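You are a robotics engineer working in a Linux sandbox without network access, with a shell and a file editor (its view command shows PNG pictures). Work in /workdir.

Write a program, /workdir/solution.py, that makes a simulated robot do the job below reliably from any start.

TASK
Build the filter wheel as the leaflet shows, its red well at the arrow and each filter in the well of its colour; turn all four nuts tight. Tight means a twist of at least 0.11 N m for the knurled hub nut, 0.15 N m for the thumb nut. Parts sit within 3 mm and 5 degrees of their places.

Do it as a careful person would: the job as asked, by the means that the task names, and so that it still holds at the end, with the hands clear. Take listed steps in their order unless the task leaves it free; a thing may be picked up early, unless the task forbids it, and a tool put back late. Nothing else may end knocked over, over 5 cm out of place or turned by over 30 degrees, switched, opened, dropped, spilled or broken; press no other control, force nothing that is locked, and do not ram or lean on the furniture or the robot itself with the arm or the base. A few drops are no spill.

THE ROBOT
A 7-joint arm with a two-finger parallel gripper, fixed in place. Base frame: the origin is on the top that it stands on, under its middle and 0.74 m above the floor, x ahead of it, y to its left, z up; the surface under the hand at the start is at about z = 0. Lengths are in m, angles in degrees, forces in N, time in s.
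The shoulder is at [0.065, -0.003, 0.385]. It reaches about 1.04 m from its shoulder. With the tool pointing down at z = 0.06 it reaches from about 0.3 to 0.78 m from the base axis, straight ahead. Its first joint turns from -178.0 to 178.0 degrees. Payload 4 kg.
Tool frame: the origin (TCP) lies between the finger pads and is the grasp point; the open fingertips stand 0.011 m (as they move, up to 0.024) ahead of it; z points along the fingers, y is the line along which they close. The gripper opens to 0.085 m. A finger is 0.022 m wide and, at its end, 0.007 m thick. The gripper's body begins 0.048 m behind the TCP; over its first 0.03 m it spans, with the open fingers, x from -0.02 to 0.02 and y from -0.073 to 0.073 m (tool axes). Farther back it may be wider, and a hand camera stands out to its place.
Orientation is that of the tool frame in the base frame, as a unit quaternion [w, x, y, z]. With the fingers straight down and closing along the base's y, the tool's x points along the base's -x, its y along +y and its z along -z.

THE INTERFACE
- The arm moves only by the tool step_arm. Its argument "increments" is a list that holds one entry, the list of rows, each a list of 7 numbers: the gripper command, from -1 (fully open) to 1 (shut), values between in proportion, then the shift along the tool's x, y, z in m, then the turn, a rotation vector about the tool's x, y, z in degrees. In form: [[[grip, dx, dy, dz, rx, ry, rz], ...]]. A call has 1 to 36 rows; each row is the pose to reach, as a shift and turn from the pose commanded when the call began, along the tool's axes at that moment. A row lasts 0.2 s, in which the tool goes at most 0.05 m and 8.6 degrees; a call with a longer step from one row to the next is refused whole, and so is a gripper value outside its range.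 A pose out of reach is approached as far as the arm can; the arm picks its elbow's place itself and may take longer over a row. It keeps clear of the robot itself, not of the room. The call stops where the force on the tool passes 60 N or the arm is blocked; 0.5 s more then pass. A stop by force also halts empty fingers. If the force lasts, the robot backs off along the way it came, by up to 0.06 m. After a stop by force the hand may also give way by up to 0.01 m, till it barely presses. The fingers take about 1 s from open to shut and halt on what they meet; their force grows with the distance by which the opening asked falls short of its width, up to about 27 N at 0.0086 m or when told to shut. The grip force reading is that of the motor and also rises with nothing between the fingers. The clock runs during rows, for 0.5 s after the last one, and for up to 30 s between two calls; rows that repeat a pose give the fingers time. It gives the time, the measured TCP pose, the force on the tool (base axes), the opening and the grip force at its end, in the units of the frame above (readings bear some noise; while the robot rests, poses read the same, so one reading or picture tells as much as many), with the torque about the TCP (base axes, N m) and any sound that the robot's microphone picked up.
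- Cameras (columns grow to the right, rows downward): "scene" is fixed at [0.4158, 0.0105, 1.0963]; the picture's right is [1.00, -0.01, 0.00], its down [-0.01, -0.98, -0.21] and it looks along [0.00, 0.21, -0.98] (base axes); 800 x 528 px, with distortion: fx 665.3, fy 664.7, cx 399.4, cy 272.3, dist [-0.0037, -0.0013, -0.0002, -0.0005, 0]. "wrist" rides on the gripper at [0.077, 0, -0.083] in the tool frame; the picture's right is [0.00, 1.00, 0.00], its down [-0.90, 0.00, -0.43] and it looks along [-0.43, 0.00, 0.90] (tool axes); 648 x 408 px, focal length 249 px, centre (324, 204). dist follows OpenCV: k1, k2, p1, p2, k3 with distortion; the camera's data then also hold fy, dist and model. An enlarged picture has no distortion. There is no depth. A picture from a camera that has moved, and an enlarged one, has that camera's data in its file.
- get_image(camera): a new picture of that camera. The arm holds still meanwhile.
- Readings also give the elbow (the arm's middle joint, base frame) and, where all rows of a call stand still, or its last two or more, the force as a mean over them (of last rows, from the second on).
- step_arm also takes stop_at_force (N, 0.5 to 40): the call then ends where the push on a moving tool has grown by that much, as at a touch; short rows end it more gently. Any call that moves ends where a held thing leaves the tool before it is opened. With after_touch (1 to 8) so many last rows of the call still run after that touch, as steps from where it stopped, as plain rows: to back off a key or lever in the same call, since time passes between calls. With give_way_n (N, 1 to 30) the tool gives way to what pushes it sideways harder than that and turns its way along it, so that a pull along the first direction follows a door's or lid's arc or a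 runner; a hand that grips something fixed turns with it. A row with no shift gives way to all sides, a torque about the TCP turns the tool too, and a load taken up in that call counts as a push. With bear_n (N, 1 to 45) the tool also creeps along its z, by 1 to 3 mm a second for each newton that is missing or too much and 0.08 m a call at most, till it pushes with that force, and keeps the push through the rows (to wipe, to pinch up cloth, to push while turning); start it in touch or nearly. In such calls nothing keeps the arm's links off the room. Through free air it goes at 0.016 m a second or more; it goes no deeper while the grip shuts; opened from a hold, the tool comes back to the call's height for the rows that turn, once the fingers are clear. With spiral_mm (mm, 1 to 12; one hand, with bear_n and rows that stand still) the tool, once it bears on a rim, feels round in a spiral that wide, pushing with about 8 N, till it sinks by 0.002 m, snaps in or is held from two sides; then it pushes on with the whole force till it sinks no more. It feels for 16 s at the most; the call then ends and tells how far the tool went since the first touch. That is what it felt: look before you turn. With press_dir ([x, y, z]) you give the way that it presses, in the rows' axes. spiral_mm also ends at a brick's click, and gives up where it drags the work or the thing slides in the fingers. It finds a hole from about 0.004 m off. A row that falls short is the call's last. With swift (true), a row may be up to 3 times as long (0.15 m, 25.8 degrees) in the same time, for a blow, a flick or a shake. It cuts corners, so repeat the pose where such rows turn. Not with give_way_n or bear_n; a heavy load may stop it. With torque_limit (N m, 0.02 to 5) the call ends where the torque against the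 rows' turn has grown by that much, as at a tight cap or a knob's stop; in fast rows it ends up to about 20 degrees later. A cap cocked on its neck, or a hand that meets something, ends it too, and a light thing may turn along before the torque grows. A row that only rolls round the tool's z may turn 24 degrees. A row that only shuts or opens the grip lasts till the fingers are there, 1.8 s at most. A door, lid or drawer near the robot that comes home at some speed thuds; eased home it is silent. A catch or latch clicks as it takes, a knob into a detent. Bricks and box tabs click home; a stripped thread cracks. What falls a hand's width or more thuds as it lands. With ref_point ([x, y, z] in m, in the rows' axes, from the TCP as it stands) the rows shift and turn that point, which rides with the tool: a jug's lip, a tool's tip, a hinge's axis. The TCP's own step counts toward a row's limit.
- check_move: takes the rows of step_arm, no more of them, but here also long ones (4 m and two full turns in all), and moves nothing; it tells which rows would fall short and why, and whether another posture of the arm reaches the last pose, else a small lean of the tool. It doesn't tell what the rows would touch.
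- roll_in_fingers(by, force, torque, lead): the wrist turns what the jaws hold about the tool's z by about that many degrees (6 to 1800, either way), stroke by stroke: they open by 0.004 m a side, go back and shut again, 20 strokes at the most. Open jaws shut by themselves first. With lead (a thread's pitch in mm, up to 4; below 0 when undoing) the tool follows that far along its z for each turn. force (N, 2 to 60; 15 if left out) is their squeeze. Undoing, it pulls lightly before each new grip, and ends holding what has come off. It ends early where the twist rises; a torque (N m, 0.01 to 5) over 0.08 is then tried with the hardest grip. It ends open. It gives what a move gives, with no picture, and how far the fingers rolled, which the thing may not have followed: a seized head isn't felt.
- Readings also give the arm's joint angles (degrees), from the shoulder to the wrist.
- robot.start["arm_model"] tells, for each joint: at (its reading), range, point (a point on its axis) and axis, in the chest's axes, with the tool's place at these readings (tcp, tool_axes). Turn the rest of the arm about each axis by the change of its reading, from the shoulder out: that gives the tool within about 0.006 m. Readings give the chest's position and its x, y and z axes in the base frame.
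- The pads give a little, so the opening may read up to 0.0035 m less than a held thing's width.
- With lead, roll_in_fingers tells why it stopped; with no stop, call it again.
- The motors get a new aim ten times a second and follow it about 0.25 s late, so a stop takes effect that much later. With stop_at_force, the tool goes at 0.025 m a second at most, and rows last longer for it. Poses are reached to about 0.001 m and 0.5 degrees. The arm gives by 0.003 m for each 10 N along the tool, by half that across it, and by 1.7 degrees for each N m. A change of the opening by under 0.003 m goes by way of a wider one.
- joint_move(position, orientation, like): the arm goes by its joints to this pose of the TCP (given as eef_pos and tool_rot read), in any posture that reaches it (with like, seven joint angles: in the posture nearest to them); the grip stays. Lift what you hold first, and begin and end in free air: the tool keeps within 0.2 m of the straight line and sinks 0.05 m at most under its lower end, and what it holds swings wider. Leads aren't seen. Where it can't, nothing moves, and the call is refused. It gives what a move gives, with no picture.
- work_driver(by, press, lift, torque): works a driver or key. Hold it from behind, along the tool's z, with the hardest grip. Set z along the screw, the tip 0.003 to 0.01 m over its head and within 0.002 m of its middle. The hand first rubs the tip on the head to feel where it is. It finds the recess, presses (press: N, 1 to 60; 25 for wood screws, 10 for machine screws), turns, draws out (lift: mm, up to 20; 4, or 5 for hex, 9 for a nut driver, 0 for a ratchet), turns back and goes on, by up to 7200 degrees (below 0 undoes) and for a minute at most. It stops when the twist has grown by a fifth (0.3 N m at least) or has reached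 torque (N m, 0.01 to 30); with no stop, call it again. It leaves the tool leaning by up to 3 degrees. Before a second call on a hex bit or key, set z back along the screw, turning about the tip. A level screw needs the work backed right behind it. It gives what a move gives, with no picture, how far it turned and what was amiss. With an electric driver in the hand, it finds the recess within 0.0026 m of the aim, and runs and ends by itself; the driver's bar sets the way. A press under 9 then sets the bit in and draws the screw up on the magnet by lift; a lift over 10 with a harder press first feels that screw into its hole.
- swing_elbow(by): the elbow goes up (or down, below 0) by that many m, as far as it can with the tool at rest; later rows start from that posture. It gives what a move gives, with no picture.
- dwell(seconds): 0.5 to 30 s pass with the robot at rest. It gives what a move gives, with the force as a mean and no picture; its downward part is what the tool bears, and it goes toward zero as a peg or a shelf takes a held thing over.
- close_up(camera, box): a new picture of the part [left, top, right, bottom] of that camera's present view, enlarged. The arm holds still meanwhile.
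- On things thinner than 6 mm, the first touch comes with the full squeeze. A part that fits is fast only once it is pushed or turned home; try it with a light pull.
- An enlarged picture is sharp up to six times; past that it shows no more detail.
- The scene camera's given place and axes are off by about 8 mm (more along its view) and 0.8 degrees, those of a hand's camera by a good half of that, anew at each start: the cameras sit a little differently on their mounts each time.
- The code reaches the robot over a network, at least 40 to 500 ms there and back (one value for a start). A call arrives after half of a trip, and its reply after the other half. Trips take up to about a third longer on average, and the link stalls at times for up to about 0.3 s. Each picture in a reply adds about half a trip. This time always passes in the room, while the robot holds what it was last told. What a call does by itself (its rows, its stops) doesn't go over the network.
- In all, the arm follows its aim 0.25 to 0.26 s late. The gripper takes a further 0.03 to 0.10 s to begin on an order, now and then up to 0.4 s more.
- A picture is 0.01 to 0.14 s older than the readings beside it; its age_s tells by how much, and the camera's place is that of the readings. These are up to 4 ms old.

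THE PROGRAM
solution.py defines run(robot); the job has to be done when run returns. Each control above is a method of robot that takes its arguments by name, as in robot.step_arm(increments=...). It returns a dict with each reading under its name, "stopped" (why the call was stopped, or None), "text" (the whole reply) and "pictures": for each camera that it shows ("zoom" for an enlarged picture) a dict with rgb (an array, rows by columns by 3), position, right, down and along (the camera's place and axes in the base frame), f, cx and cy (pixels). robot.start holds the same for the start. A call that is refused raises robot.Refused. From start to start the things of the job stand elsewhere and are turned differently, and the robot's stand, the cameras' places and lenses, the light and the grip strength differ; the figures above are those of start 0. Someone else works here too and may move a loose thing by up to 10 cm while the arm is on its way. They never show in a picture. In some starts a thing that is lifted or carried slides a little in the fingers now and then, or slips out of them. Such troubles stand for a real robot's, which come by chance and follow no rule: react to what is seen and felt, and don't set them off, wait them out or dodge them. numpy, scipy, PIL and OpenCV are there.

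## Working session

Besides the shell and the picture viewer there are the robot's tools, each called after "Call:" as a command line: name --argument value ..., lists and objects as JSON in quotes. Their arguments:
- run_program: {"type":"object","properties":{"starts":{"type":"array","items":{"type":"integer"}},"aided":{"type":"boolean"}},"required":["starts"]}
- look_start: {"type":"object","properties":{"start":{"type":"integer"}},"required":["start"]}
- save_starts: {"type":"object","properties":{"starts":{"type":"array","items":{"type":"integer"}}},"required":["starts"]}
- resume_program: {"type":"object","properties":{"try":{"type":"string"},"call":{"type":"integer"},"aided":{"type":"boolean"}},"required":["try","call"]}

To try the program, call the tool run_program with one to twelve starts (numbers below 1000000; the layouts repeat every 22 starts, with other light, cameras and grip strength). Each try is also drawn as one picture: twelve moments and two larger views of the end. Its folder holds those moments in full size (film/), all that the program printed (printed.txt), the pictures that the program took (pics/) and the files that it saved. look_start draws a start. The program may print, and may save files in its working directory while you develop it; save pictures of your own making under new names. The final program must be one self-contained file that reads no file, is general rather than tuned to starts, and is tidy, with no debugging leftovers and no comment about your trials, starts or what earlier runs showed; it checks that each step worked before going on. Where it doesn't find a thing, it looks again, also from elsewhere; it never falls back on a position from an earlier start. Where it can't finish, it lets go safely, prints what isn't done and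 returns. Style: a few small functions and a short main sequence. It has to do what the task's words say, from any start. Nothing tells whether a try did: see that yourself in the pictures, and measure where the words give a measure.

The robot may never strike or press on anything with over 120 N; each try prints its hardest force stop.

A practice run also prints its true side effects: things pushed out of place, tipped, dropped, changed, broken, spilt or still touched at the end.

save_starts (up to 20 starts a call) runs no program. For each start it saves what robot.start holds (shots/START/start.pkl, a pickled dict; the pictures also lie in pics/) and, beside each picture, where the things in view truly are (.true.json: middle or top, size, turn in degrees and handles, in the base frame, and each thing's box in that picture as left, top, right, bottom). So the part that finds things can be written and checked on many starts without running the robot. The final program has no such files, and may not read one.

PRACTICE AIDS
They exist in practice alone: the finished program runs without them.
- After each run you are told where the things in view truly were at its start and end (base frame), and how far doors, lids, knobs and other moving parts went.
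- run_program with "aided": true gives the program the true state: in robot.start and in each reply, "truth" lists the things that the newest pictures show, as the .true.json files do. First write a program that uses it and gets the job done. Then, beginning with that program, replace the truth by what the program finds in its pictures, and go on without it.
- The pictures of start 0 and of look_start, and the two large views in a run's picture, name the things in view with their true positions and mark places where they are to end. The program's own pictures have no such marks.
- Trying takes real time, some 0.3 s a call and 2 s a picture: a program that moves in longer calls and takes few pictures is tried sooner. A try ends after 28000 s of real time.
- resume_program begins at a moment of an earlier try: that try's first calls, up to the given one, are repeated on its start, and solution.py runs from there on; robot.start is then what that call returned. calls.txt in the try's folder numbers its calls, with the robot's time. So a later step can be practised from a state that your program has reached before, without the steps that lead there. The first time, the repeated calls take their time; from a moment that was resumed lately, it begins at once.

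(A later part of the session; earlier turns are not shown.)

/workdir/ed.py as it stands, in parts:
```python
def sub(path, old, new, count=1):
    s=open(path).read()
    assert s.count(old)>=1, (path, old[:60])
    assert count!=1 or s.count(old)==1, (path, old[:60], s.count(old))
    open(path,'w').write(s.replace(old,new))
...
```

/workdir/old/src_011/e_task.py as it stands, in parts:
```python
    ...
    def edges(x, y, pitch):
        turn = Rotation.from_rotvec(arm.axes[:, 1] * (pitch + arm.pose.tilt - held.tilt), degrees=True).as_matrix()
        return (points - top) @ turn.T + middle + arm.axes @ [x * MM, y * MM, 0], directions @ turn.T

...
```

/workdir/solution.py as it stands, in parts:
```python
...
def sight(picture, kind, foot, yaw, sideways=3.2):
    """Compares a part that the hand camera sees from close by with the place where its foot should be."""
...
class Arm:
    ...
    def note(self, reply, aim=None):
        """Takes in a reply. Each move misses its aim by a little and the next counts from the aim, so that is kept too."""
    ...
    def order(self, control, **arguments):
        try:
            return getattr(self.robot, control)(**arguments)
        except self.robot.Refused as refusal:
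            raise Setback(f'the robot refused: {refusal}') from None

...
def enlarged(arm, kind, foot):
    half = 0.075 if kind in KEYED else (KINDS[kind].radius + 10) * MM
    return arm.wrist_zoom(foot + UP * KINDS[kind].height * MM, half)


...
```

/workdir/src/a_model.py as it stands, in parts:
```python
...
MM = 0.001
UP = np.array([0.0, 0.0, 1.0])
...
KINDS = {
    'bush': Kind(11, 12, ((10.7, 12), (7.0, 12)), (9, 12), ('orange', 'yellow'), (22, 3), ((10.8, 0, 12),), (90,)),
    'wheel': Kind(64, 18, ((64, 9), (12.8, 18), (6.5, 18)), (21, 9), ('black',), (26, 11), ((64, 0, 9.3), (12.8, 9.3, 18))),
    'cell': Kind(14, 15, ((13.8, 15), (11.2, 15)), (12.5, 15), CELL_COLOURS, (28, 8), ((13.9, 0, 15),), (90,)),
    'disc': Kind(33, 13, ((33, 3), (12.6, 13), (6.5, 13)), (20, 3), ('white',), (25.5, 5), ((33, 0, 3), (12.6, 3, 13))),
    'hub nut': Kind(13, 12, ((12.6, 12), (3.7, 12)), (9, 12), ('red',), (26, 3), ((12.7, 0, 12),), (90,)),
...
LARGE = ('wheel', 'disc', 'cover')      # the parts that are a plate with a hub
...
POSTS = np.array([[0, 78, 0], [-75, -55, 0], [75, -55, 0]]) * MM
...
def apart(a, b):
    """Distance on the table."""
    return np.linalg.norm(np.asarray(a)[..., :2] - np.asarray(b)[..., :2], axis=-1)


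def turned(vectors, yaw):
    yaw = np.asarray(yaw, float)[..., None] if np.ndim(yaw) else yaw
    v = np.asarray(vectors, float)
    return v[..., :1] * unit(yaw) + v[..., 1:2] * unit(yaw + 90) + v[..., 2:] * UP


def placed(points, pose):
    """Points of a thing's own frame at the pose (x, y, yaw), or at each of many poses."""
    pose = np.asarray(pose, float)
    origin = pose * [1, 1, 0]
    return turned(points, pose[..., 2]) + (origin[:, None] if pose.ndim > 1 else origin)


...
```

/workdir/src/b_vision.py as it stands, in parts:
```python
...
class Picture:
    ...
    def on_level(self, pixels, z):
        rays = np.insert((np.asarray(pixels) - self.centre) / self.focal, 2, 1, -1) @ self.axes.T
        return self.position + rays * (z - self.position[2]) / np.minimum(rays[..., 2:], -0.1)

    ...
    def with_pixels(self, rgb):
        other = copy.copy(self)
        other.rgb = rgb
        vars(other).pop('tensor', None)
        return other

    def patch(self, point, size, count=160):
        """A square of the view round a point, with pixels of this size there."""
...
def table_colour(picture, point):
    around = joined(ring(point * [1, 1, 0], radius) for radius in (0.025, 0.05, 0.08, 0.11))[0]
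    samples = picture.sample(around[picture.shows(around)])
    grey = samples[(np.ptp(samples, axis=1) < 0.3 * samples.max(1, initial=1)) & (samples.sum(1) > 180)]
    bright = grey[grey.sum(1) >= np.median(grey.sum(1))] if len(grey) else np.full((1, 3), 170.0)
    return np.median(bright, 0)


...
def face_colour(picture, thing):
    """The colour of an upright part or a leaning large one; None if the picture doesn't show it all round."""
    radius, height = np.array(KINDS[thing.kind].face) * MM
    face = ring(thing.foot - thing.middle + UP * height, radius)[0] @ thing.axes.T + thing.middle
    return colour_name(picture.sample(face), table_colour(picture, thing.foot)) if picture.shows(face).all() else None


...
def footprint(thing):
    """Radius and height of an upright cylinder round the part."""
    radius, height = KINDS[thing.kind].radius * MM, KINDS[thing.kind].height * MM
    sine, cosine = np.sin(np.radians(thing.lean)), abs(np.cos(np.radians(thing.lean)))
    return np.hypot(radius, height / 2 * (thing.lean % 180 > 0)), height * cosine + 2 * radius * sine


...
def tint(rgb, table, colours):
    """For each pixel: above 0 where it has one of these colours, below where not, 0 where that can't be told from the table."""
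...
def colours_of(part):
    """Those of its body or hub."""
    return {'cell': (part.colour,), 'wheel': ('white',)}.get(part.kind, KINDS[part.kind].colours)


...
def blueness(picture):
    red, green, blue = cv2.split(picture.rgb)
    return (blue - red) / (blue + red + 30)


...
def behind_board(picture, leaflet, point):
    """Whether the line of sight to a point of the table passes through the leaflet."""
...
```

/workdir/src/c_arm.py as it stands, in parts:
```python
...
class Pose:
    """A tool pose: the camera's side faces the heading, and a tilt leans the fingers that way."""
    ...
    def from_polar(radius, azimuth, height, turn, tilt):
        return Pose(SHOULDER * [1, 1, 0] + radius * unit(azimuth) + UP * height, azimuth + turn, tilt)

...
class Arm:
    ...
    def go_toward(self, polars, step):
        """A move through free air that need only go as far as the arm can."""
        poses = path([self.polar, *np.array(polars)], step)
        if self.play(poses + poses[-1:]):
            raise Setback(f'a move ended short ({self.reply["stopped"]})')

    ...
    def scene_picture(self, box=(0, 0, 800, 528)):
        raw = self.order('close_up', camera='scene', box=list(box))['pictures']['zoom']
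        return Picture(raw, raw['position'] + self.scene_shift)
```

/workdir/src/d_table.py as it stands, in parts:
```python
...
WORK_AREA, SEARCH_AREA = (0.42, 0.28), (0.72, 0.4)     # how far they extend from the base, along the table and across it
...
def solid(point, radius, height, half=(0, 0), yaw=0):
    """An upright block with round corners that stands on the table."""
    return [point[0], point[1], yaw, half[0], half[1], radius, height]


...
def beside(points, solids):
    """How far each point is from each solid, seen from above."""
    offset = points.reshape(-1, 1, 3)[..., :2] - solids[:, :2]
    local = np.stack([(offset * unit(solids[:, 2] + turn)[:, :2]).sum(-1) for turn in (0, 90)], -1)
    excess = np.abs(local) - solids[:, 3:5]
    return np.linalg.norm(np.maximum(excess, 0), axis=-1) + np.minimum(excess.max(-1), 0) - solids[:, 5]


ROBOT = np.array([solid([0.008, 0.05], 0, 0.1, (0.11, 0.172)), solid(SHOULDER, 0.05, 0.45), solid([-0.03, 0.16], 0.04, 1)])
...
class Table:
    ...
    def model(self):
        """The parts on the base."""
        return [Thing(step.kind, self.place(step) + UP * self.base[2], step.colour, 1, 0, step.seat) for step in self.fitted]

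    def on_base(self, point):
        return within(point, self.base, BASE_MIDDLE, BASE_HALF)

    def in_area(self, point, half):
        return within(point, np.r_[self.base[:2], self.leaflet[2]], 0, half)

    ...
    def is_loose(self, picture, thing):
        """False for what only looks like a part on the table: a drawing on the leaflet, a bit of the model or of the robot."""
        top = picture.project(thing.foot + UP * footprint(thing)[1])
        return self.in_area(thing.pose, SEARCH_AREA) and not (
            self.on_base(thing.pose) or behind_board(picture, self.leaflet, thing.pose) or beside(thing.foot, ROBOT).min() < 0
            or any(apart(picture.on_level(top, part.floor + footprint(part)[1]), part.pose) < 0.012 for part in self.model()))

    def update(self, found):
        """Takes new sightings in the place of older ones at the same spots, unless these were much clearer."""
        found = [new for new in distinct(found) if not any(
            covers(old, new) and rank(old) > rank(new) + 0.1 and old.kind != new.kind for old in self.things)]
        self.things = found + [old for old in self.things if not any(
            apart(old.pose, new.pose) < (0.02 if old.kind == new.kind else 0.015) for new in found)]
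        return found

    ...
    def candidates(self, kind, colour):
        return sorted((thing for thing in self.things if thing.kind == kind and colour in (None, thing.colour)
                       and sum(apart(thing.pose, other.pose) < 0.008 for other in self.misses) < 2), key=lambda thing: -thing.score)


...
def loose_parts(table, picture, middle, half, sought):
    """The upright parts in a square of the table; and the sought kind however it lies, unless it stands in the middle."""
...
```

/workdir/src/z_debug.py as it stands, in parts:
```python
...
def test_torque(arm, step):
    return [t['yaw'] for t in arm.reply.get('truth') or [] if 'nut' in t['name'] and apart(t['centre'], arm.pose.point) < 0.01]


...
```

```bash
cd /workdir && sed -n 1480,1811p solution.py; awk 'length>125 {print FILENAME": "FNR": "length": "$0}' src/[a-e]_*.py
```

```text
    """Ever wider searches, one after each yield: round the hand, on other things, by the scene camera, patch by patch."""
    def look_at(patch):
        aim_camera(arm, table, patch, 0.34)
        glance(arm, table, patch, 0.24, sought)

    yield
    azimuth = bearing(table.base - SHOULDER)
    rows = ((0.3, (35, 70, 100, 0, -35)), (0.14, (-20, 40)), (0.55, (-35, -12, 10, 35, 55, 78)), (0.78, (10, -5, -25)))
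    patches = [partial(look_at, Pose.from_polar(radius, azimuth + side, 0, 0, 0).point) for radius, sides in rows for side in sides]
    overall = [partial(search, arm, table, sought) for search in (search_aloft, survey)]
    for search in [partial(look_at, arm.pose.point * [1, 1, 0])] + overall + patches + overall:
        try:
            search()
        except Setback:
            continue
        yield


def locate(arm, table, sought):
    """Finds a loose part and measures its pose from close by."""
    for _ in looks(arm, table, sought):
        for _ in range(4):
            for guess in table.candidates(sought.kind, sought.colour)[:1]:
                try:
                    thing = confirm(arm, table, guess)
                except Setback:
                    continue
                if thing:
                    return thing
    if not table.misses:
        raise Unfinished('it is nowhere to be found')
    table.misses.clear()
    raise Setback('it was not found')


def inspect_held(arm):
    return inspect(arm, arm.held.thing.kind, arm.foot(), arm.pose.heading + arm.held.yaw, 0.8)


def still_held(arm):
    return abs(arm.width - arm.held.width) < 3 * MM


def holding(arm, thing, pose):
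    """Describes the part that the fingers have just closed on. One gripped askew has turned to fit them."""
    turn, width = righting(thing, pose.heading, pose.tilt), grip_width(thing, pose.heading) - MM
    righted = replace(thing, lean=0 if thing.kind in LARGE else thing.lean - abs(turn))
    offset = (thing.middle - arm.pose.point) @ arm.axes * [1, 0, 1]
    offset -= (righted.middle - righted.foot) @ Pose(UP, 0, pose.tilt + turn).axes
    yaw = 180 * (turn < 0) if turn else thing.pose[2] - arm.pose.heading
    if thing.lean % 180 and not turn and 9 * MM < arm.width < width:
        width = arm.width
    return Held(righted, offset, yaw, pose.tilt + turn, width)


def pick(arm, table, thing, tried):
    """Grips a part and lifts it."""
    arm.opening = KINDS[thing.kind].grip[0] * MM + SPARE_OPENING
    (start, pose), waypoints = first_possible(arm, table, grasp_plans(table, thing, tried))
    table.fallen_at = thing.foot    # should the grip fail, the part may not be resting flat
    arm.opening = grip_width(thing, pose.heading) + SPARE_OPENING
    arm.move(*waypoints, above(pose, 0.03 if thing.lean else footprint(thing)[1] + (10 - KINDS[thing.kind].grip[1]) * MM))
    if not (thing.lean or thing.floor or inspect(arm, thing.kind, thing.foot, thing.pose[2]).agrees(2.5)):
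        raise Setback('it is no longer where it was seen')
    tried.append(pose.heading)
    touched = arm.feel(pose, 5, 4 * MM)
    if touched and arm.pose.point[2] > pose.point[2] + (6 if thing.floor else 2) * MM:
        raise Setback('the fingers met something')
    if np.linalg.norm(arm.pose.point - pose.point) > 1.2 * MM and not (touched and thing.floor):
        arm.move(pose)
    arm.set_fingers(0)
    arm.held = holding(arm, thing, pose)
    if not (thing.lean or thing.floor or pose.tilt) and abs(arm.held.offset[0]) < 3 * MM:
        arm.held.mark = inspect_held(arm)
    if not still_held(arm):
        table.misses.append(thing)
    if not still_held(arm) or arm.held.mark and not arm.held.mark.agrees(4):
        arm.held = None
        raise Setback('the fingers missed it')
    tried.pop()
    table.things.remove(thing)
    table.fallen_at = None
    arm.move(start)
    if thing.floor:
        arm.withdraw(0.16)


def can_right(table, thing):
    """Whether the hand has room for a grip that takes a tumbled part nearer to upright."""
    return any(righting(thing, heading, tilt) and grasp_room(table, thing, grasp_pose(thing, heading, tilt)) > 6
               for heading, tilt in ((thing.pose[2], -36), (thing.pose[2] + 180, 54)))


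def free_spots(table, wanted, radius):
    """Spots for a part of this radius that the upright tool reaches, with their costs: roomy and near is best."""
    spots = [Pose.from_polar(distance, azimuth, 0, 0, 0).point for distance in np.arange(0.33, 0.7, 0.03)
             for azimuth in span(bearing(table.base - SHOULDER), 80, 4)]
    solids = table.solids()
    rooms = [(table.room(spot, solids) - radius, spot) for spot in spots if table.in_area(spot, WORK_AREA)]
    return sorted(((apart(spot, wanted) - 12 * min(room, 0.025), spot) for room, spot in rooms if room > 4 * MM),
                  key=lambda pair: pair[0])


def set_down(arm, table):
    """Puts the held part on a free spot where it is handy for the next grip, and lets go."""
    held, shape, plans = arm.held, arm.shape(), []
    wanted = (arm.foot() + table.base) / 2 if held.tilt > 0 and not held.thing.lean else arm.foot()
    lift = MM - min((shape - held.offset) @ Pose(UP, 0, held.tilt).axes[2])
    for cost, spot in free_spots(table, wanted, max(footprint(held.thing)[0], 0.015)):
        for turn in span(0, 120 if held.thing.lean or abs(held.tilt) > 30 else 30, 30):
            pose = held.pose_for(spot + UP * lift, bearing(spot - SHOULDER) + turn)
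            after = replace(held.thing, pose=spot + UP * (pose.heading + held.yaw), floor=0)
            if pose.in_reach() and above(pose, 0.05).in_reach():
                room = table.room_for([pose], shape)
                if room > 4 * MM and (not after.lean or can_right(table, after)):
                    plans.append((cost - 12 * min(room, 0.025) + abs(turn) / 1000, [above(pose, 0.05), pose]))
        if len(plans) > 60:
            break
    (start, pose), waypoints = first_possible(arm, table, plans)
    arm.move(*waypoints, above(pose, 0.015))
    arm.feel(pose.shifted(-8 * MM * UP), 4, 1.5 * MM)
    let_go(arm, table)
    arm.move(start)


def let_go(arm, table):
    """Opens the fingers, and notes that the part is now loose below them."""
    held, pose = arm.held, np.r_[arm.foot()[:2], arm.pose.heading + arm.held.yaw]
    table.things.append(replace(held.thing, pose=pose, score=1.2, floor=0))
    arm.held = None
    arm.set_fingers(held.width + SPARE_OPENING)


def fetch(arm, table, step, tried):
    """Gets a part upright into the upright hand; a tumbled or far one takes several grips."""
    for _ in range(6):
        pick(arm, table, locate(arm, table, step), tried)
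        if arm.held.mark:
            return
        set_down(arm, table)
    raise Setback('no upright grip')


# ------------------------------------------------------------------ building

@dataclass(frozen=True, eq=False)
class Step:
    """One part's way into the model, in the base's frame."""
    kind: str
    place: np.ndarray
    entry: float            # the height of its foot where it meets the post or the well
    stop: float             # where it comes to rest by itself
    seat: float             # where it is in the end
    colour: str = None
    torque: float = 0.0     # N m, the twist at which a nut is tight

    @property
    def name(self):
        return f'{self.colour} {self.kind}' if self.colour else self.kind


def leaflet_steps():
    spindle, spindle_top, post_top = np.zeros(3), 69.3 * MM, 68 * MM
    return [Step('bush', spindle, spindle_top, BASE_TOP, BASE_TOP),
            Step('wheel', spindle, spindle_top, WHEEL_SEAT, WHEEL_SEAT),
            *(Step('cell', well_place(colour), 37.5 * MM, 31 * MM, 31 * MM, colour) for colour in CELL_COLOURS),
            Step('disc', spindle, spindle_top, 46 * MM, 46 * MM),
            Step('hub nut', spindle, spindle_top, 65.5 * MM, 59.5 * MM, torque=0.11),
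            *(Step('spacer', post, post_top, BASE_TOP, BASE_TOP) for post in POSTS),
            Step('cover', spindle, 71.5 * MM, 53.4 * MM, 53.4 * MM),
            *(Step('thumb nut', post, post_top, 64 * MM, 57.5 * MM, torque=0.15) for post in POSTS)]


def placing_heading(arm, table, step):
    """A keyed part sets the heading; else the fingers close round the wheel, clear of the neighbours."""
    azimuth = bearing(table.place(step) - SHOULDER)
    if step.kind in KEYED:
        return table.base[2] - arm.held.yaw
    if step.kind in ('cell', 'spacer'):
        outward = bearing(table.place(step) - table.base)
        return outward if abs(wrap(outward - azimuth)) < 90 else outward + 180
    return azimuth


def check_grip(arm):
    """Makes sure that the part sits in the fingers as it was gripped, and notes its exact yaw."""
    if not still_held(arm):
        raise Setback('it slipped out of the fingers')
    seen, mark = inspect_held(arm), arm.held.mark
    if not seen.agrees(5) or abs(seen.ahead - mark.ahead) > 1.0 or abs(seen.pitch - mark.pitch) > 2.5:
        raise Setback('it slid in the fingers')
    arm.held.yaw += seen.turn


def lower_onto(arm, step):
    """Lowers the held part by feel till it rests. Tells whether that is as deep as it should go.

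    The loose wheel tips under a cell, so a cell is lowered to its depth and not pressed home.
    """
    lowest = step.stop - (0.8 if step.kind == 'cell' else 4) * MM
    legs = ((max(step.entry - 6 * MM, lowest), 5, MM), (step.stop + 4 * MM, 7, 3 * MM), (lowest, 5, MM))
    for spiral_mm in (0, 3, 4):
        if spiral_mm:
            arm.work_in(spiral_mm)
        touched = any(arm.feel(arm.aim.shifted(UP * (height - arm.foot()[2])), force, pace)
                      for height, force, pace in legs if arm.foot()[2] > height + MM)
        if not still_held(arm):
            raise Setback('it slipped out of the fingers')
        gap = (arm.foot()[2] - step.stop) / MM
        if gap < (1.6 if step.torque else 2.5):
            return step.kind == 'cell' or (touched or arm.reply['contact_force'][2] > 4) and gap > (-3.5 if step.torque else -9)
    return False


def tighten(arm, step):
    """Runs a nut down its thread till the twist rises past the step's torque, then makes sure with harder strokes."""
    rolled = 0
    for _ in range(6):
        reply = arm.note(arm.order('roll_in_fingers', by=1800, torque=1.4 * step.torque, lead=1.0))
        rolled += reply['fingers rolled']
        if reply['stopped']:
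            break
    if 'shut on nothing' in (reply['stopped'] or ''):
        raise Setback('it came off before the thread took it')
    if 'torque asked' not in (reply['stopped'] or '') or rolled < 0.6 * 360 * (step.stop - step.seat) / MM:
        raise Unfinished('the nut did not run down and come tight')
    for _ in range(3):
        reply = arm.note(arm.order('roll_in_fingers', by=45, torque=2 * step.torque, lead=1.0))


def is_seated(arm, table, step):
    """Whether the hand camera shows the part in its place, from where it is or from a second side."""
    if inspect(arm, step.kind, table.place(step) + UP * step.seat, table.base[2]).agrees(3):
        return True
    measure_base(arm, table, other_side(arm))
    foot = table.place(step) + UP * step.seat
    aim_camera(arm, table, foot, 0.22, arm.pose.heading)
    return inspect(arm, step.kind, foot, table.base[2] + table.wheel_turn * (step.kind == 'wheel')).agrees(3.5)


def put_in(arm, table, step):
    """Takes the held part to its place, seats it and lets go."""
    for _ in range(2):
        measure_base(arm, table, placing_heading(arm, table, step))
        if step.kind in CLAMPS and abs(table.wheel_turn) > 3.5:
            raise Setback('the wheel has turned')
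        arm.move(arm.held.pose_for(table.place(step) + UP * ABOVE_POSTS, placing_heading(arm, table, step)))
        check_grip(arm)
        arm.move(arm.held.pose_for(table.place(step) + UP * (step.entry + 4 * MM), placing_heading(arm, table, step)))
        if lower_onto(arm, step):
            break
        arm.withdraw(0.14)
    else:
        raise Setback('it does not go in')
    arm.held, table.fallen_at = None, table.place(step)
    if step.torque:
        tighten(arm, step)
    arm.set_fingers((KINDS[step.kind].grip[0] + 6) * MM)
    arm.withdraw(0.14)
    if not (step.torque or is_seated(arm, table, step)):
        raise Setback('it is not in its place')


def true_wheel(arm, table):
    """Turns the mounted wheel till its red well is at the arrow: by its hub, or by the red cell once the disc is on."""
    clamped = any(step.kind in CLAMPS for step in table.fitted)
    step = next(step for step in table.fitted if step.name == ('red cell' if clamped else 'wheel'))
    arm.opening = opening = (KINDS[step.kind].grip[0] + 6) * MM
    for _ in range(3):
        heading = placing_heading(arm, table, step) if clamped else bearing(table.base - SHOULDER)
        measure_base(arm, table, heading)
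        if abs(table.wheel_turn) < 1.6:
            return
        pose = grasp_pose(Thing(step.kind, table.place(step), step.colour, 1, 0, step.seat), heading, 0)
        spindle = table.base * [1, 1, 0]
        arm.move(above(pose, 0.06), above(pose, 0.02))
        if not arm.feel(pose, 5, 3 * MM):
            arm.set_fingers(0)
            for turn in np.linspace(0, -table.wheel_turn, 2 + int(abs(table.wheel_turn) // 10))[1:]:
                arm.move(Pose(spindle + turned(pose.point - spindle, turn), heading + turn), step=3 * MM)
            arm.set_fingers(opening)
        arm.withdraw(0.14)


def recover(arm, table):
    """Brings the hand back up into free air, empty."""
    if arm.held:
        arm.set_fingers(0)
        if not still_held(arm):
            table.fallen_at = arm.foot()
            let_go(arm, table)
    elif arm.pose.point[2] < 0.1:
        arm.set_fingers(max(arm.width + 6 * MM, arm.opening))
    if arm.pose.point[2] < 0.1 or abs(arm.polar[3]) > 160:
        arm.withdraw(0.12)
    if arm.held:
        set_down(arm, table)


def carry_out(arm, table, step):
    tried = []
    for _ in range(12):
        try:
            recover(arm, table)
            if step.kind in CLAMPS and table.fallen_at is None:
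                true_wheel(arm, table)
            fetch(arm, table, step, tried)
            put_in(arm, table, step)
            table.fitted.append(step)
            table.fallen_at, table.misses = None, []
            return
        except Setback as trouble:
            print(f'{step.name}: {trouble}.')
    raise Unfinished('it failed again and again')


def run(robot):
    arm, table, steps = Arm(robot), Table(), leaflet_steps()
    try:
        get_bearings(arm, table)
        while steps:
            carry_out(arm, table, steps[0])
            steps.pop(0)
        print('The filter wheel is built.')
    except (Setback, Unfinished) as trouble:
        print(f'Stopped at the {steps[0].name}: {trouble}. Not done:', ', '.join(step.name for step in steps))
    try:
        recover(arm, table)
        park(arm, -20)
    except Setback as trouble:
        print(f'The hand could not be parked: {trouble}.')
src/b_vision.py: 80: 131:         other = self.with_pixels(cv2.warpAffine(cv2.GaussianBlur(self.rgb, (0, 0), 0.4 / scale), np.c_[scale * np.eye(2), -corner],
src/b_vision.py: 338: 126:     hidden = np.any((apart(rays, UP) < body[:, 0] - 1e-5) & (rays[..., 2] > body[:, 1]) & (rays[..., 2] < body[:, 2]), (1, 2))
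src/b_vision.py: 344: 128:     """For each pixel: above 0 where it has one of these colours, below where not, 0 where that can't be told from the table."""
src/b_vision.py: 398: 126:     coarse, fine = [[(view, cv2.GaussianBlur(tint(view.rgb, table_colour(picture, guess.foot), colours_of(guess)), (0, 0), 1))
src/b_vision.py: 408: 131:     return best if best.kind not in LARGE or face_colour(pictures[0], best) in KINDS[best.kind].colours else replace(best, score=0)
src/b_vision.py: 469: 128:         return (points[shown] - top) @ spin.T + top + foot + turned([ahead, aside, 0], heading) * MM, directions[shown] @ spin.T
src/c_arm.py: 112: 139:         points = np.concatenate([rim * share for share in np.linspace(1, 0.2, 5 if self.thing.kind in LARGE else 2)] + [rim + UP * 4 * MM])
src/c_arm.py: 201: 157:             log('  ELBOW', aside, (self.reply['elbow'] - SHOULDER) @ unit(bearing(wrist - SHOULDER) + 90), self.reply['stopped'], self.reply['joint angles'])
src/d_table.py: 69: 127:                  solid(self.base, 6.5 * MM, 69.3 * MM)] + [solid(post, 4.5 * MM, 68 * MM) for post in placed(POSTS, self.base)]
src/d_table.py: 75: 126:         """All obstacles but the leaflet. Except to grip a thing, the hand keeps out of the space that the model will fill."""
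src/d_table.py: 116: 127:         """False for what only looks like a part on the table: a drawing on the leaflet, a bit of the model or of the robot."""
src/d_table.py: 119: 126:             self.on_base(thing.pose) or behind_board(picture, self.leaflet, thing.pose) or beside(thing.foot, ROBOT).min() < 0
src/d_table.py: 120: 126:             or any(apart(picture.on_level(top, part.floor + footprint(part)[1]), part.pose) < 0.012 for part in self.model()))
src/d_table.py: 135: 132:                        and sum(apart(thing.pose, other.pose) < 0.008 for other in self.misses) < 2), key=lambda thing: -thing.score)
src/d_table.py: 208: 135:     arm.go_toward([[min(radius, 0.6), here, max(height, 0.22), turn, 0], [0.36, here, 0.3, turn, 0], [0.36, azimuth, 0.3, 0, 0]], 0.04)
src/d_table.py: 229: 126:     table.update([thing for tile in tiles for thing in loose_parts(table, arm.scene_picture(tile), table.base, 0.68, sought)])
src/e_task.py: 48: 126:     """Grips to choose from, each with a cost for being rough: askew, shallow, or with the part off the middle of the pads."""
src/e_task.py: 152: 206:                 log('located', thing.kind, thing.colour, (guess.pose - thing.pose) * [1e3, 1e3, 1], thing.pose * [1e3, 1e3, 1], thing.score, 'lean', thing.lean, 'floor', thing.floor, true_state(arm, thing))
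src/e_task.py: 169: 132:     patches = [partial(look_at, Pose.from_polar(radius, azimuth + side, 0, 0, 0).point) for radius, sides in rows for side in sides]
src/e_task.py: 235: 205:     log('picked', pose.polar, 'err', (arm.pose.point - pose.point) * 1e3, 'width', arm.width, 'to', arm.held.tilt, arm.held.thing.lean, 'off', arm.held.offset * 1e3, 'room', grasp_room(table, thing, pose))
src/e_task.py: 376: 128:             return step.kind == 'cell' or (touched or arm.reply['contact_force'][2] > 4) and gap > (-3.5 if step.torque else -9)
```

```bash
cd /workdir && cat ed.py && cp -r src old/src_before_cosmetic && python3 - <<'EOF'
from ed import *
sub(B, """        other = self.with_pixels(cv2.warpAffine(cv2.GaussianBlur(self.rgb, (0, 0), 0.4 / scale), np.c_[scale * np.eye(2), -corner],
                                                (count, count), borderMode=cv2.BORDER_REPLICATE))
""", """        smooth, warp = cv2.GaussianBlur(self.rgb, (0, 0), 0.4 / scale), np.c_[scale * np.eye(2), -corner]
        other = self.with_pixels(cv2.warpAffine(smooth, warp, (count, count), borderMode=cv2.BORDER_REPLICATE))
""")
sub(B, """    hidden = np.any((apart(rays, UP) < body[:, 0] - 1e-5) & (rays[..., 2] > body[:, 1]) & (rays[..., 2] < body[:, 2]), (1, 2))
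    points, directions = edges[:, ~hidden & """, """    inside = (apart(rays, UP) < body[:, 0] - 1e-5) & (rays[..., 2] > body[:, 1]) & (rays[..., 2] < body[:, 2])
    points, directions = edges[:, ~inside.any((1, 2)) & """)
sub(B, '''"""For each pixel: above 0 where it has one of these colours, below where not, 0 where that can't be told from the table."""''',
       '''"""For each pixel: above 0 where it has one of these colours, below where not, 0 where it looks like the table."""''')
sub(B, """    coarse, fine = [[(view, cv2.GaussianBlur(tint(view.rgb, table_colour(picture, guess.foot), colours_of(guess)), (0, 0), 1))
                     for picture in pictures for view in [picture.patch(guess.middle, size * MM)]] for size in (0.7, 0.45)]
""", """    def view_of(picture, pixel_size):
        view = picture.patch(guess.middle, pixel_size)
        return view, cv2.GaussianBlur(tint(view.rgb, table_colour(picture, guess.foot), colours_of(guess)), (0, 0), 1)

    coarse, fine = [[view_of(picture, size * MM) for picture in pictures] for size in (0.7, 0.45)]
""")
sub(B, """    return best if best.kind not in LARGE or face_colour(pictures[0], best) in KINDS[best.kind].colours else replace(best, score=0)
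""", """    if best.kind in LARGE and face_colour(pictures[0], best) not in KINDS[best.kind].colours:
        return replace(best, score=0)
    return best
""")
sub(B, """        return (points[shown] - top) @ spin.T + top + foot + turned([ahead, aside, 0], heading) * MM, directions[shown] @ spin.T
""", """        shift = turned([ahead, aside, 0], heading) * MM
        return (points[shown] - top) @ spin.T + top + foot + shift, directions[shown] @ spin.T
""")
sub(B, "    red, green, blue = cv2.split(picture.rgb)", "    red, _, blue = cv2.split(picture.rgb)")
sub(C, """        points = np.concatenate([rim * share for share in np.linspace(1, 0.2, 5 if self.thing.kind in LARGE else 2)] + [rim + UP * 4 * MM])
""", """        shares = np.linspace(1, 0.2, 5 if self.thing.kind in LARGE else 2)
        points = np.concatenate([rim * share for share in shares] + [rim + UP * 4 * MM])
""")
sub(D, """                 solid(self.base, 6.5 * MM, 69.3 * MM)] + [solid(post, 4.5 * MM, 68 * MM) for post in placed(POSTS, self.base)]
""", """                 solid(self.base, 6.5 * MM, 69.3 * MM)]
        found += [solid(post, 4.5 * MM, 68 * MM) for post in placed(POSTS, self.base)]
""")
sub(D, '"""All obstacles but the leaflet. Except to grip a thing, the hand keeps out of the space that the model will fill."""',
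       '"""All obstacles but the leaflet. Except to grip a thing, the hand keeps out of the finished model\'s space."""')
sub(D, '"""False for what only looks like a part on the table: a drawing on the leaflet, a bit of the model or of the robot."""',
       '"""False for what only looks like a loose part: a drawing on the leaflet, a bit of the model or of the robot."""')
sub(D, """        return self.in_area(thing.pose, SEARCH_AREA) and not (
            self.on_base(thing.pose) or behind_board(picture, self.leaflet, thing.pose) or beside(thing.foot, ROBOT).min() < 0
            or any(apart(picture.on_level(top, part.floor + footprint(part)[1]), part.pose) < 0.012 for part in self.model()))
""", """        built_in = any(apart(picture.on_level(top, part.floor + footprint(part)[1]), part.pose) < 0.012
                       for part in self.model())
        return self.in_area(thing.pose, SEARCH_AREA) and beside(thing.foot, ROBOT).min() >= 0 and not (
            built_in or self.on_base(thing.pose) or behind_board(picture, self.leaflet, thing.pose))
""")
sub(D, """        return sorted((thing for thing in self.things if thing.kind == kind and colour in (None, thing.colour)
                       and sum(apart(thing.pose, other.pose) < 0.008 for other in self.misses) < 2), key=lambda thing: -thing.score)
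""", """        things = [thing for thing in self.things if thing.kind == kind and colour in (None, thing.colour)
                  and sum(apart(thing.pose, other.pose) < 0.008 for other in self.misses) < 2]
        return sorted(things, key=lambda thing: -thing.score)
""")
sub(D, """    arm.go_toward([[min(radius, 0.6), here, max(height, 0.22), turn, 0], [0.36, here, 0.3, turn, 0], [0.36, azimuth, 0.3, 0, 0]], 0.04)
""", """    arm.go_toward([[min(radius, 0.6), here, max(height, 0.22), turn, 0], [0.36, here, 0.3, turn, 0],
                   [0.36, azimuth, 0.3, 0, 0]], 0.04)
""")
sub(D, """    table.update([thing for tile in tiles for thing in loose_parts(table, arm.scene_picture(tile), table.base, 0.68, sought)])
""", """    pictures = map(arm.scene_picture, tiles)
    table.update([thing for picture in pictures for thing in loose_parts(table, picture, table.base, 0.68, sought)])
""")
sub(E, '"""Grips to choose from, each with a cost for being rough: askew, shallow, or with the part off the middle of the pads."""',
       '"""Grips to choose from, each with a cost for being rough: askew, shallow, or off the middle of the pads."""')
sub(E, """    patches = [partial(look_at, Pose.from_polar(radius, azimuth + side, 0, 0, 0).point) for radius, sides in rows for side in sides]
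""", """    patches = [partial(look_at, Pose.from_polar(radius, azimuth + side, 0, 0, 0).point)
               for radius, sides in rows for side in sides]
""")
sub(E, """            return step.kind == 'cell' or (touched or arm.reply['contact_force'][2] > 4) and gap > (-3.5 if step.torque else -9)
""", """            borne = touched or arm.reply['contact_force'][2] > 4
            return step.kind == 'cell' or borne and gap > (-3.5 if step.torque else -9)
""")
EOF
grep -n "def inspect(" -A8 src/e_task.py; grep -n "by=45" -B2 -A4 src/e_task.py
```

```text
def sub(path, old, new, count=1):
    s=open(path).read()
    assert s.count(old)>=1, (path, old[:60])
    assert count!=1 or s.count(old)==1, (path, old[:60], s.count(old))
    open(path,'w').write(s.replace(old,new))
def between(path, start, end, new):
    s=open(path).read()
    i=s.index(start); j=s.index(end,i) if end else len(s)
    open(path,'w').write(s[:i]+new+s[j:])
A,B,C,D,E,Z=[f'/workdir/src/{n}.py' for n in 'a_model b_vision c_arm d_table e_task z_debug'.split()]
97:def inspect(arm, kind, foot, yaw, sideways=3.2):
98-    """Takes an enlarged picture of a part, and compares it with the place where it should be."""
99-    seen = sight(enlarged(arm, kind, foot), kind, foot, yaw, sideways)
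100-    log('  sight', kind, np.array([seen.ahead, seen.aside, seen.turn, seen.pitch]), seen.score)
101-    return seen
102-
103-
104-def measure_aloft(arm, table, thing):
105-    """Corrects the pose of a part that may rest on anything and lean any way, from two enlarged pictures."""
394-        raise Unfinished('the nut did not run down and come tight')
395-    for _ in range(3):
396:        reply = arm.note(arm.order('roll_in_fingers', by=45, torque=2 * step.torque, lead=1.0))
397-        log('  more', reply['fingers rolled'], reply['stopped'], reply.get('sound'), test_torque(arm, step))
398-
399-
400-def is_seated(arm, table, step):
```

```bash
cd /workdir && python3 - <<'EOF'
from ed import *
sub(E, """    seen = sight(enlarged(arm, kind, foot), kind, foot, yaw, sideways)
    log('  sight', kind, np.array([seen.ahead, seen.aside, seen.turn, seen.pitch]), seen.score)
    return seen
""", """    return sight(enlarged(arm, kind, foot), kind, foot, yaw, sideways)
""")
sub(E, """        reply = arm.note(arm.order('roll_in_fingers', by=45, torque=2 * step.torque, lead=1.0))
        log('  more', reply['fingers rolled'], reply['stopped'], reply.get('sound'), test_torque(arm, step))
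""", """        arm.note(arm.order('roll_in_fingers', by=45, torque=2 * step.torque, lead=1.0))
        log('  more', arm.reply['fingers rolled'], arm.reply['stopped'], arm.reply.get('sound'), test_torque(arm, step))
""")
EOF
python3 final.py && python3 -c "import solution" && md5sum solution.py && ls runs | tail -20; grep -h "more\|roll" runs/037_start312/log.txt | head -30
```

```text
long find_leaflet 28
long pick 30
1824 lines; over 125: [] 125
f91cea3074a7a651324c2299ae15271b  solution.py
032_start261
035_start252
035_start257
035_start261
035_start38
036_start252
036_start261
037_start312
037_start313
037_start314
037_start315
037_start316
037_start317
037_start318
037_start319
037_start320
037_start321
037_start322
037_start323
038_start251
[284/98]   roll 931.0 None [0.45  0.29  0.091] -210.0846 None
[285/98]   roll 900.0 None [0.45  0.29  0.089] -210.9148 None
[286/98]   roll 335.0 the twist at the wrist rose to the torque asked for [0.45  0.289 0.088] -133.9411 None
[287/98]   more 1.0 the twist at the wrist rose to the torque asked for None []
[288/98]   more 1.0 the twist at the wrist rose to the torque asked for None []
[289/98]   more 1.0 the twist at the wrist rose to the torque asked for None []
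[462/152]   roll 920.0 None [0.45  0.368 0.09 ] -199.9405 None
[463/152]   roll 900.0 None [0.45  0.368 0.087] -199.9068 None
[464/152]   roll 335.0 the twist at the wrist rose to the torque asked for [0.45  0.368 0.087] -154.1123 None
[465/152]   more 1.0 the twist at the wrist rose to the torque asked for None []
[466/152]   more 1.0 the twist at the wrist rose to the torque asked for None []
[467/152]   more 45.0 None None []
[502/161]   roll 940.0 None [0.375 0.235 0.091] -219.9989 None
[503/161]   roll 900.0 None [0.374 0.235 0.088] -221.0684 None
[504/161]   roll 335.0 the twist at the wrist rose to the torque asked for [0.375 0.236 0.087] -171.4785 None
[505/161]   more 1.0 the twist at the wrist rose to the torque asked for None []
[506/161]   more 45.0 None None []
[507/161]   more 10.0 the twist at the wrist rose to the torque asked for None []
[542/170]   roll 920.0 None [0.525 0.235 0.089] -200.569 None
[543/170]   roll 900.0 None [0.525 0.235 0.088] -200.9795 None
[544/170]   roll 361.0 the twist at the wrist rose to the torque asked for [0.525 0.235 0.087] -28.4065 None
[545/170]   more 1.0 the twist at the wrist rose to the torque asked for None []
[546/170]   more 1.0 the twist at the wrist rose to the torque asked for None []
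[547/170]   more 45.0 None None []
```

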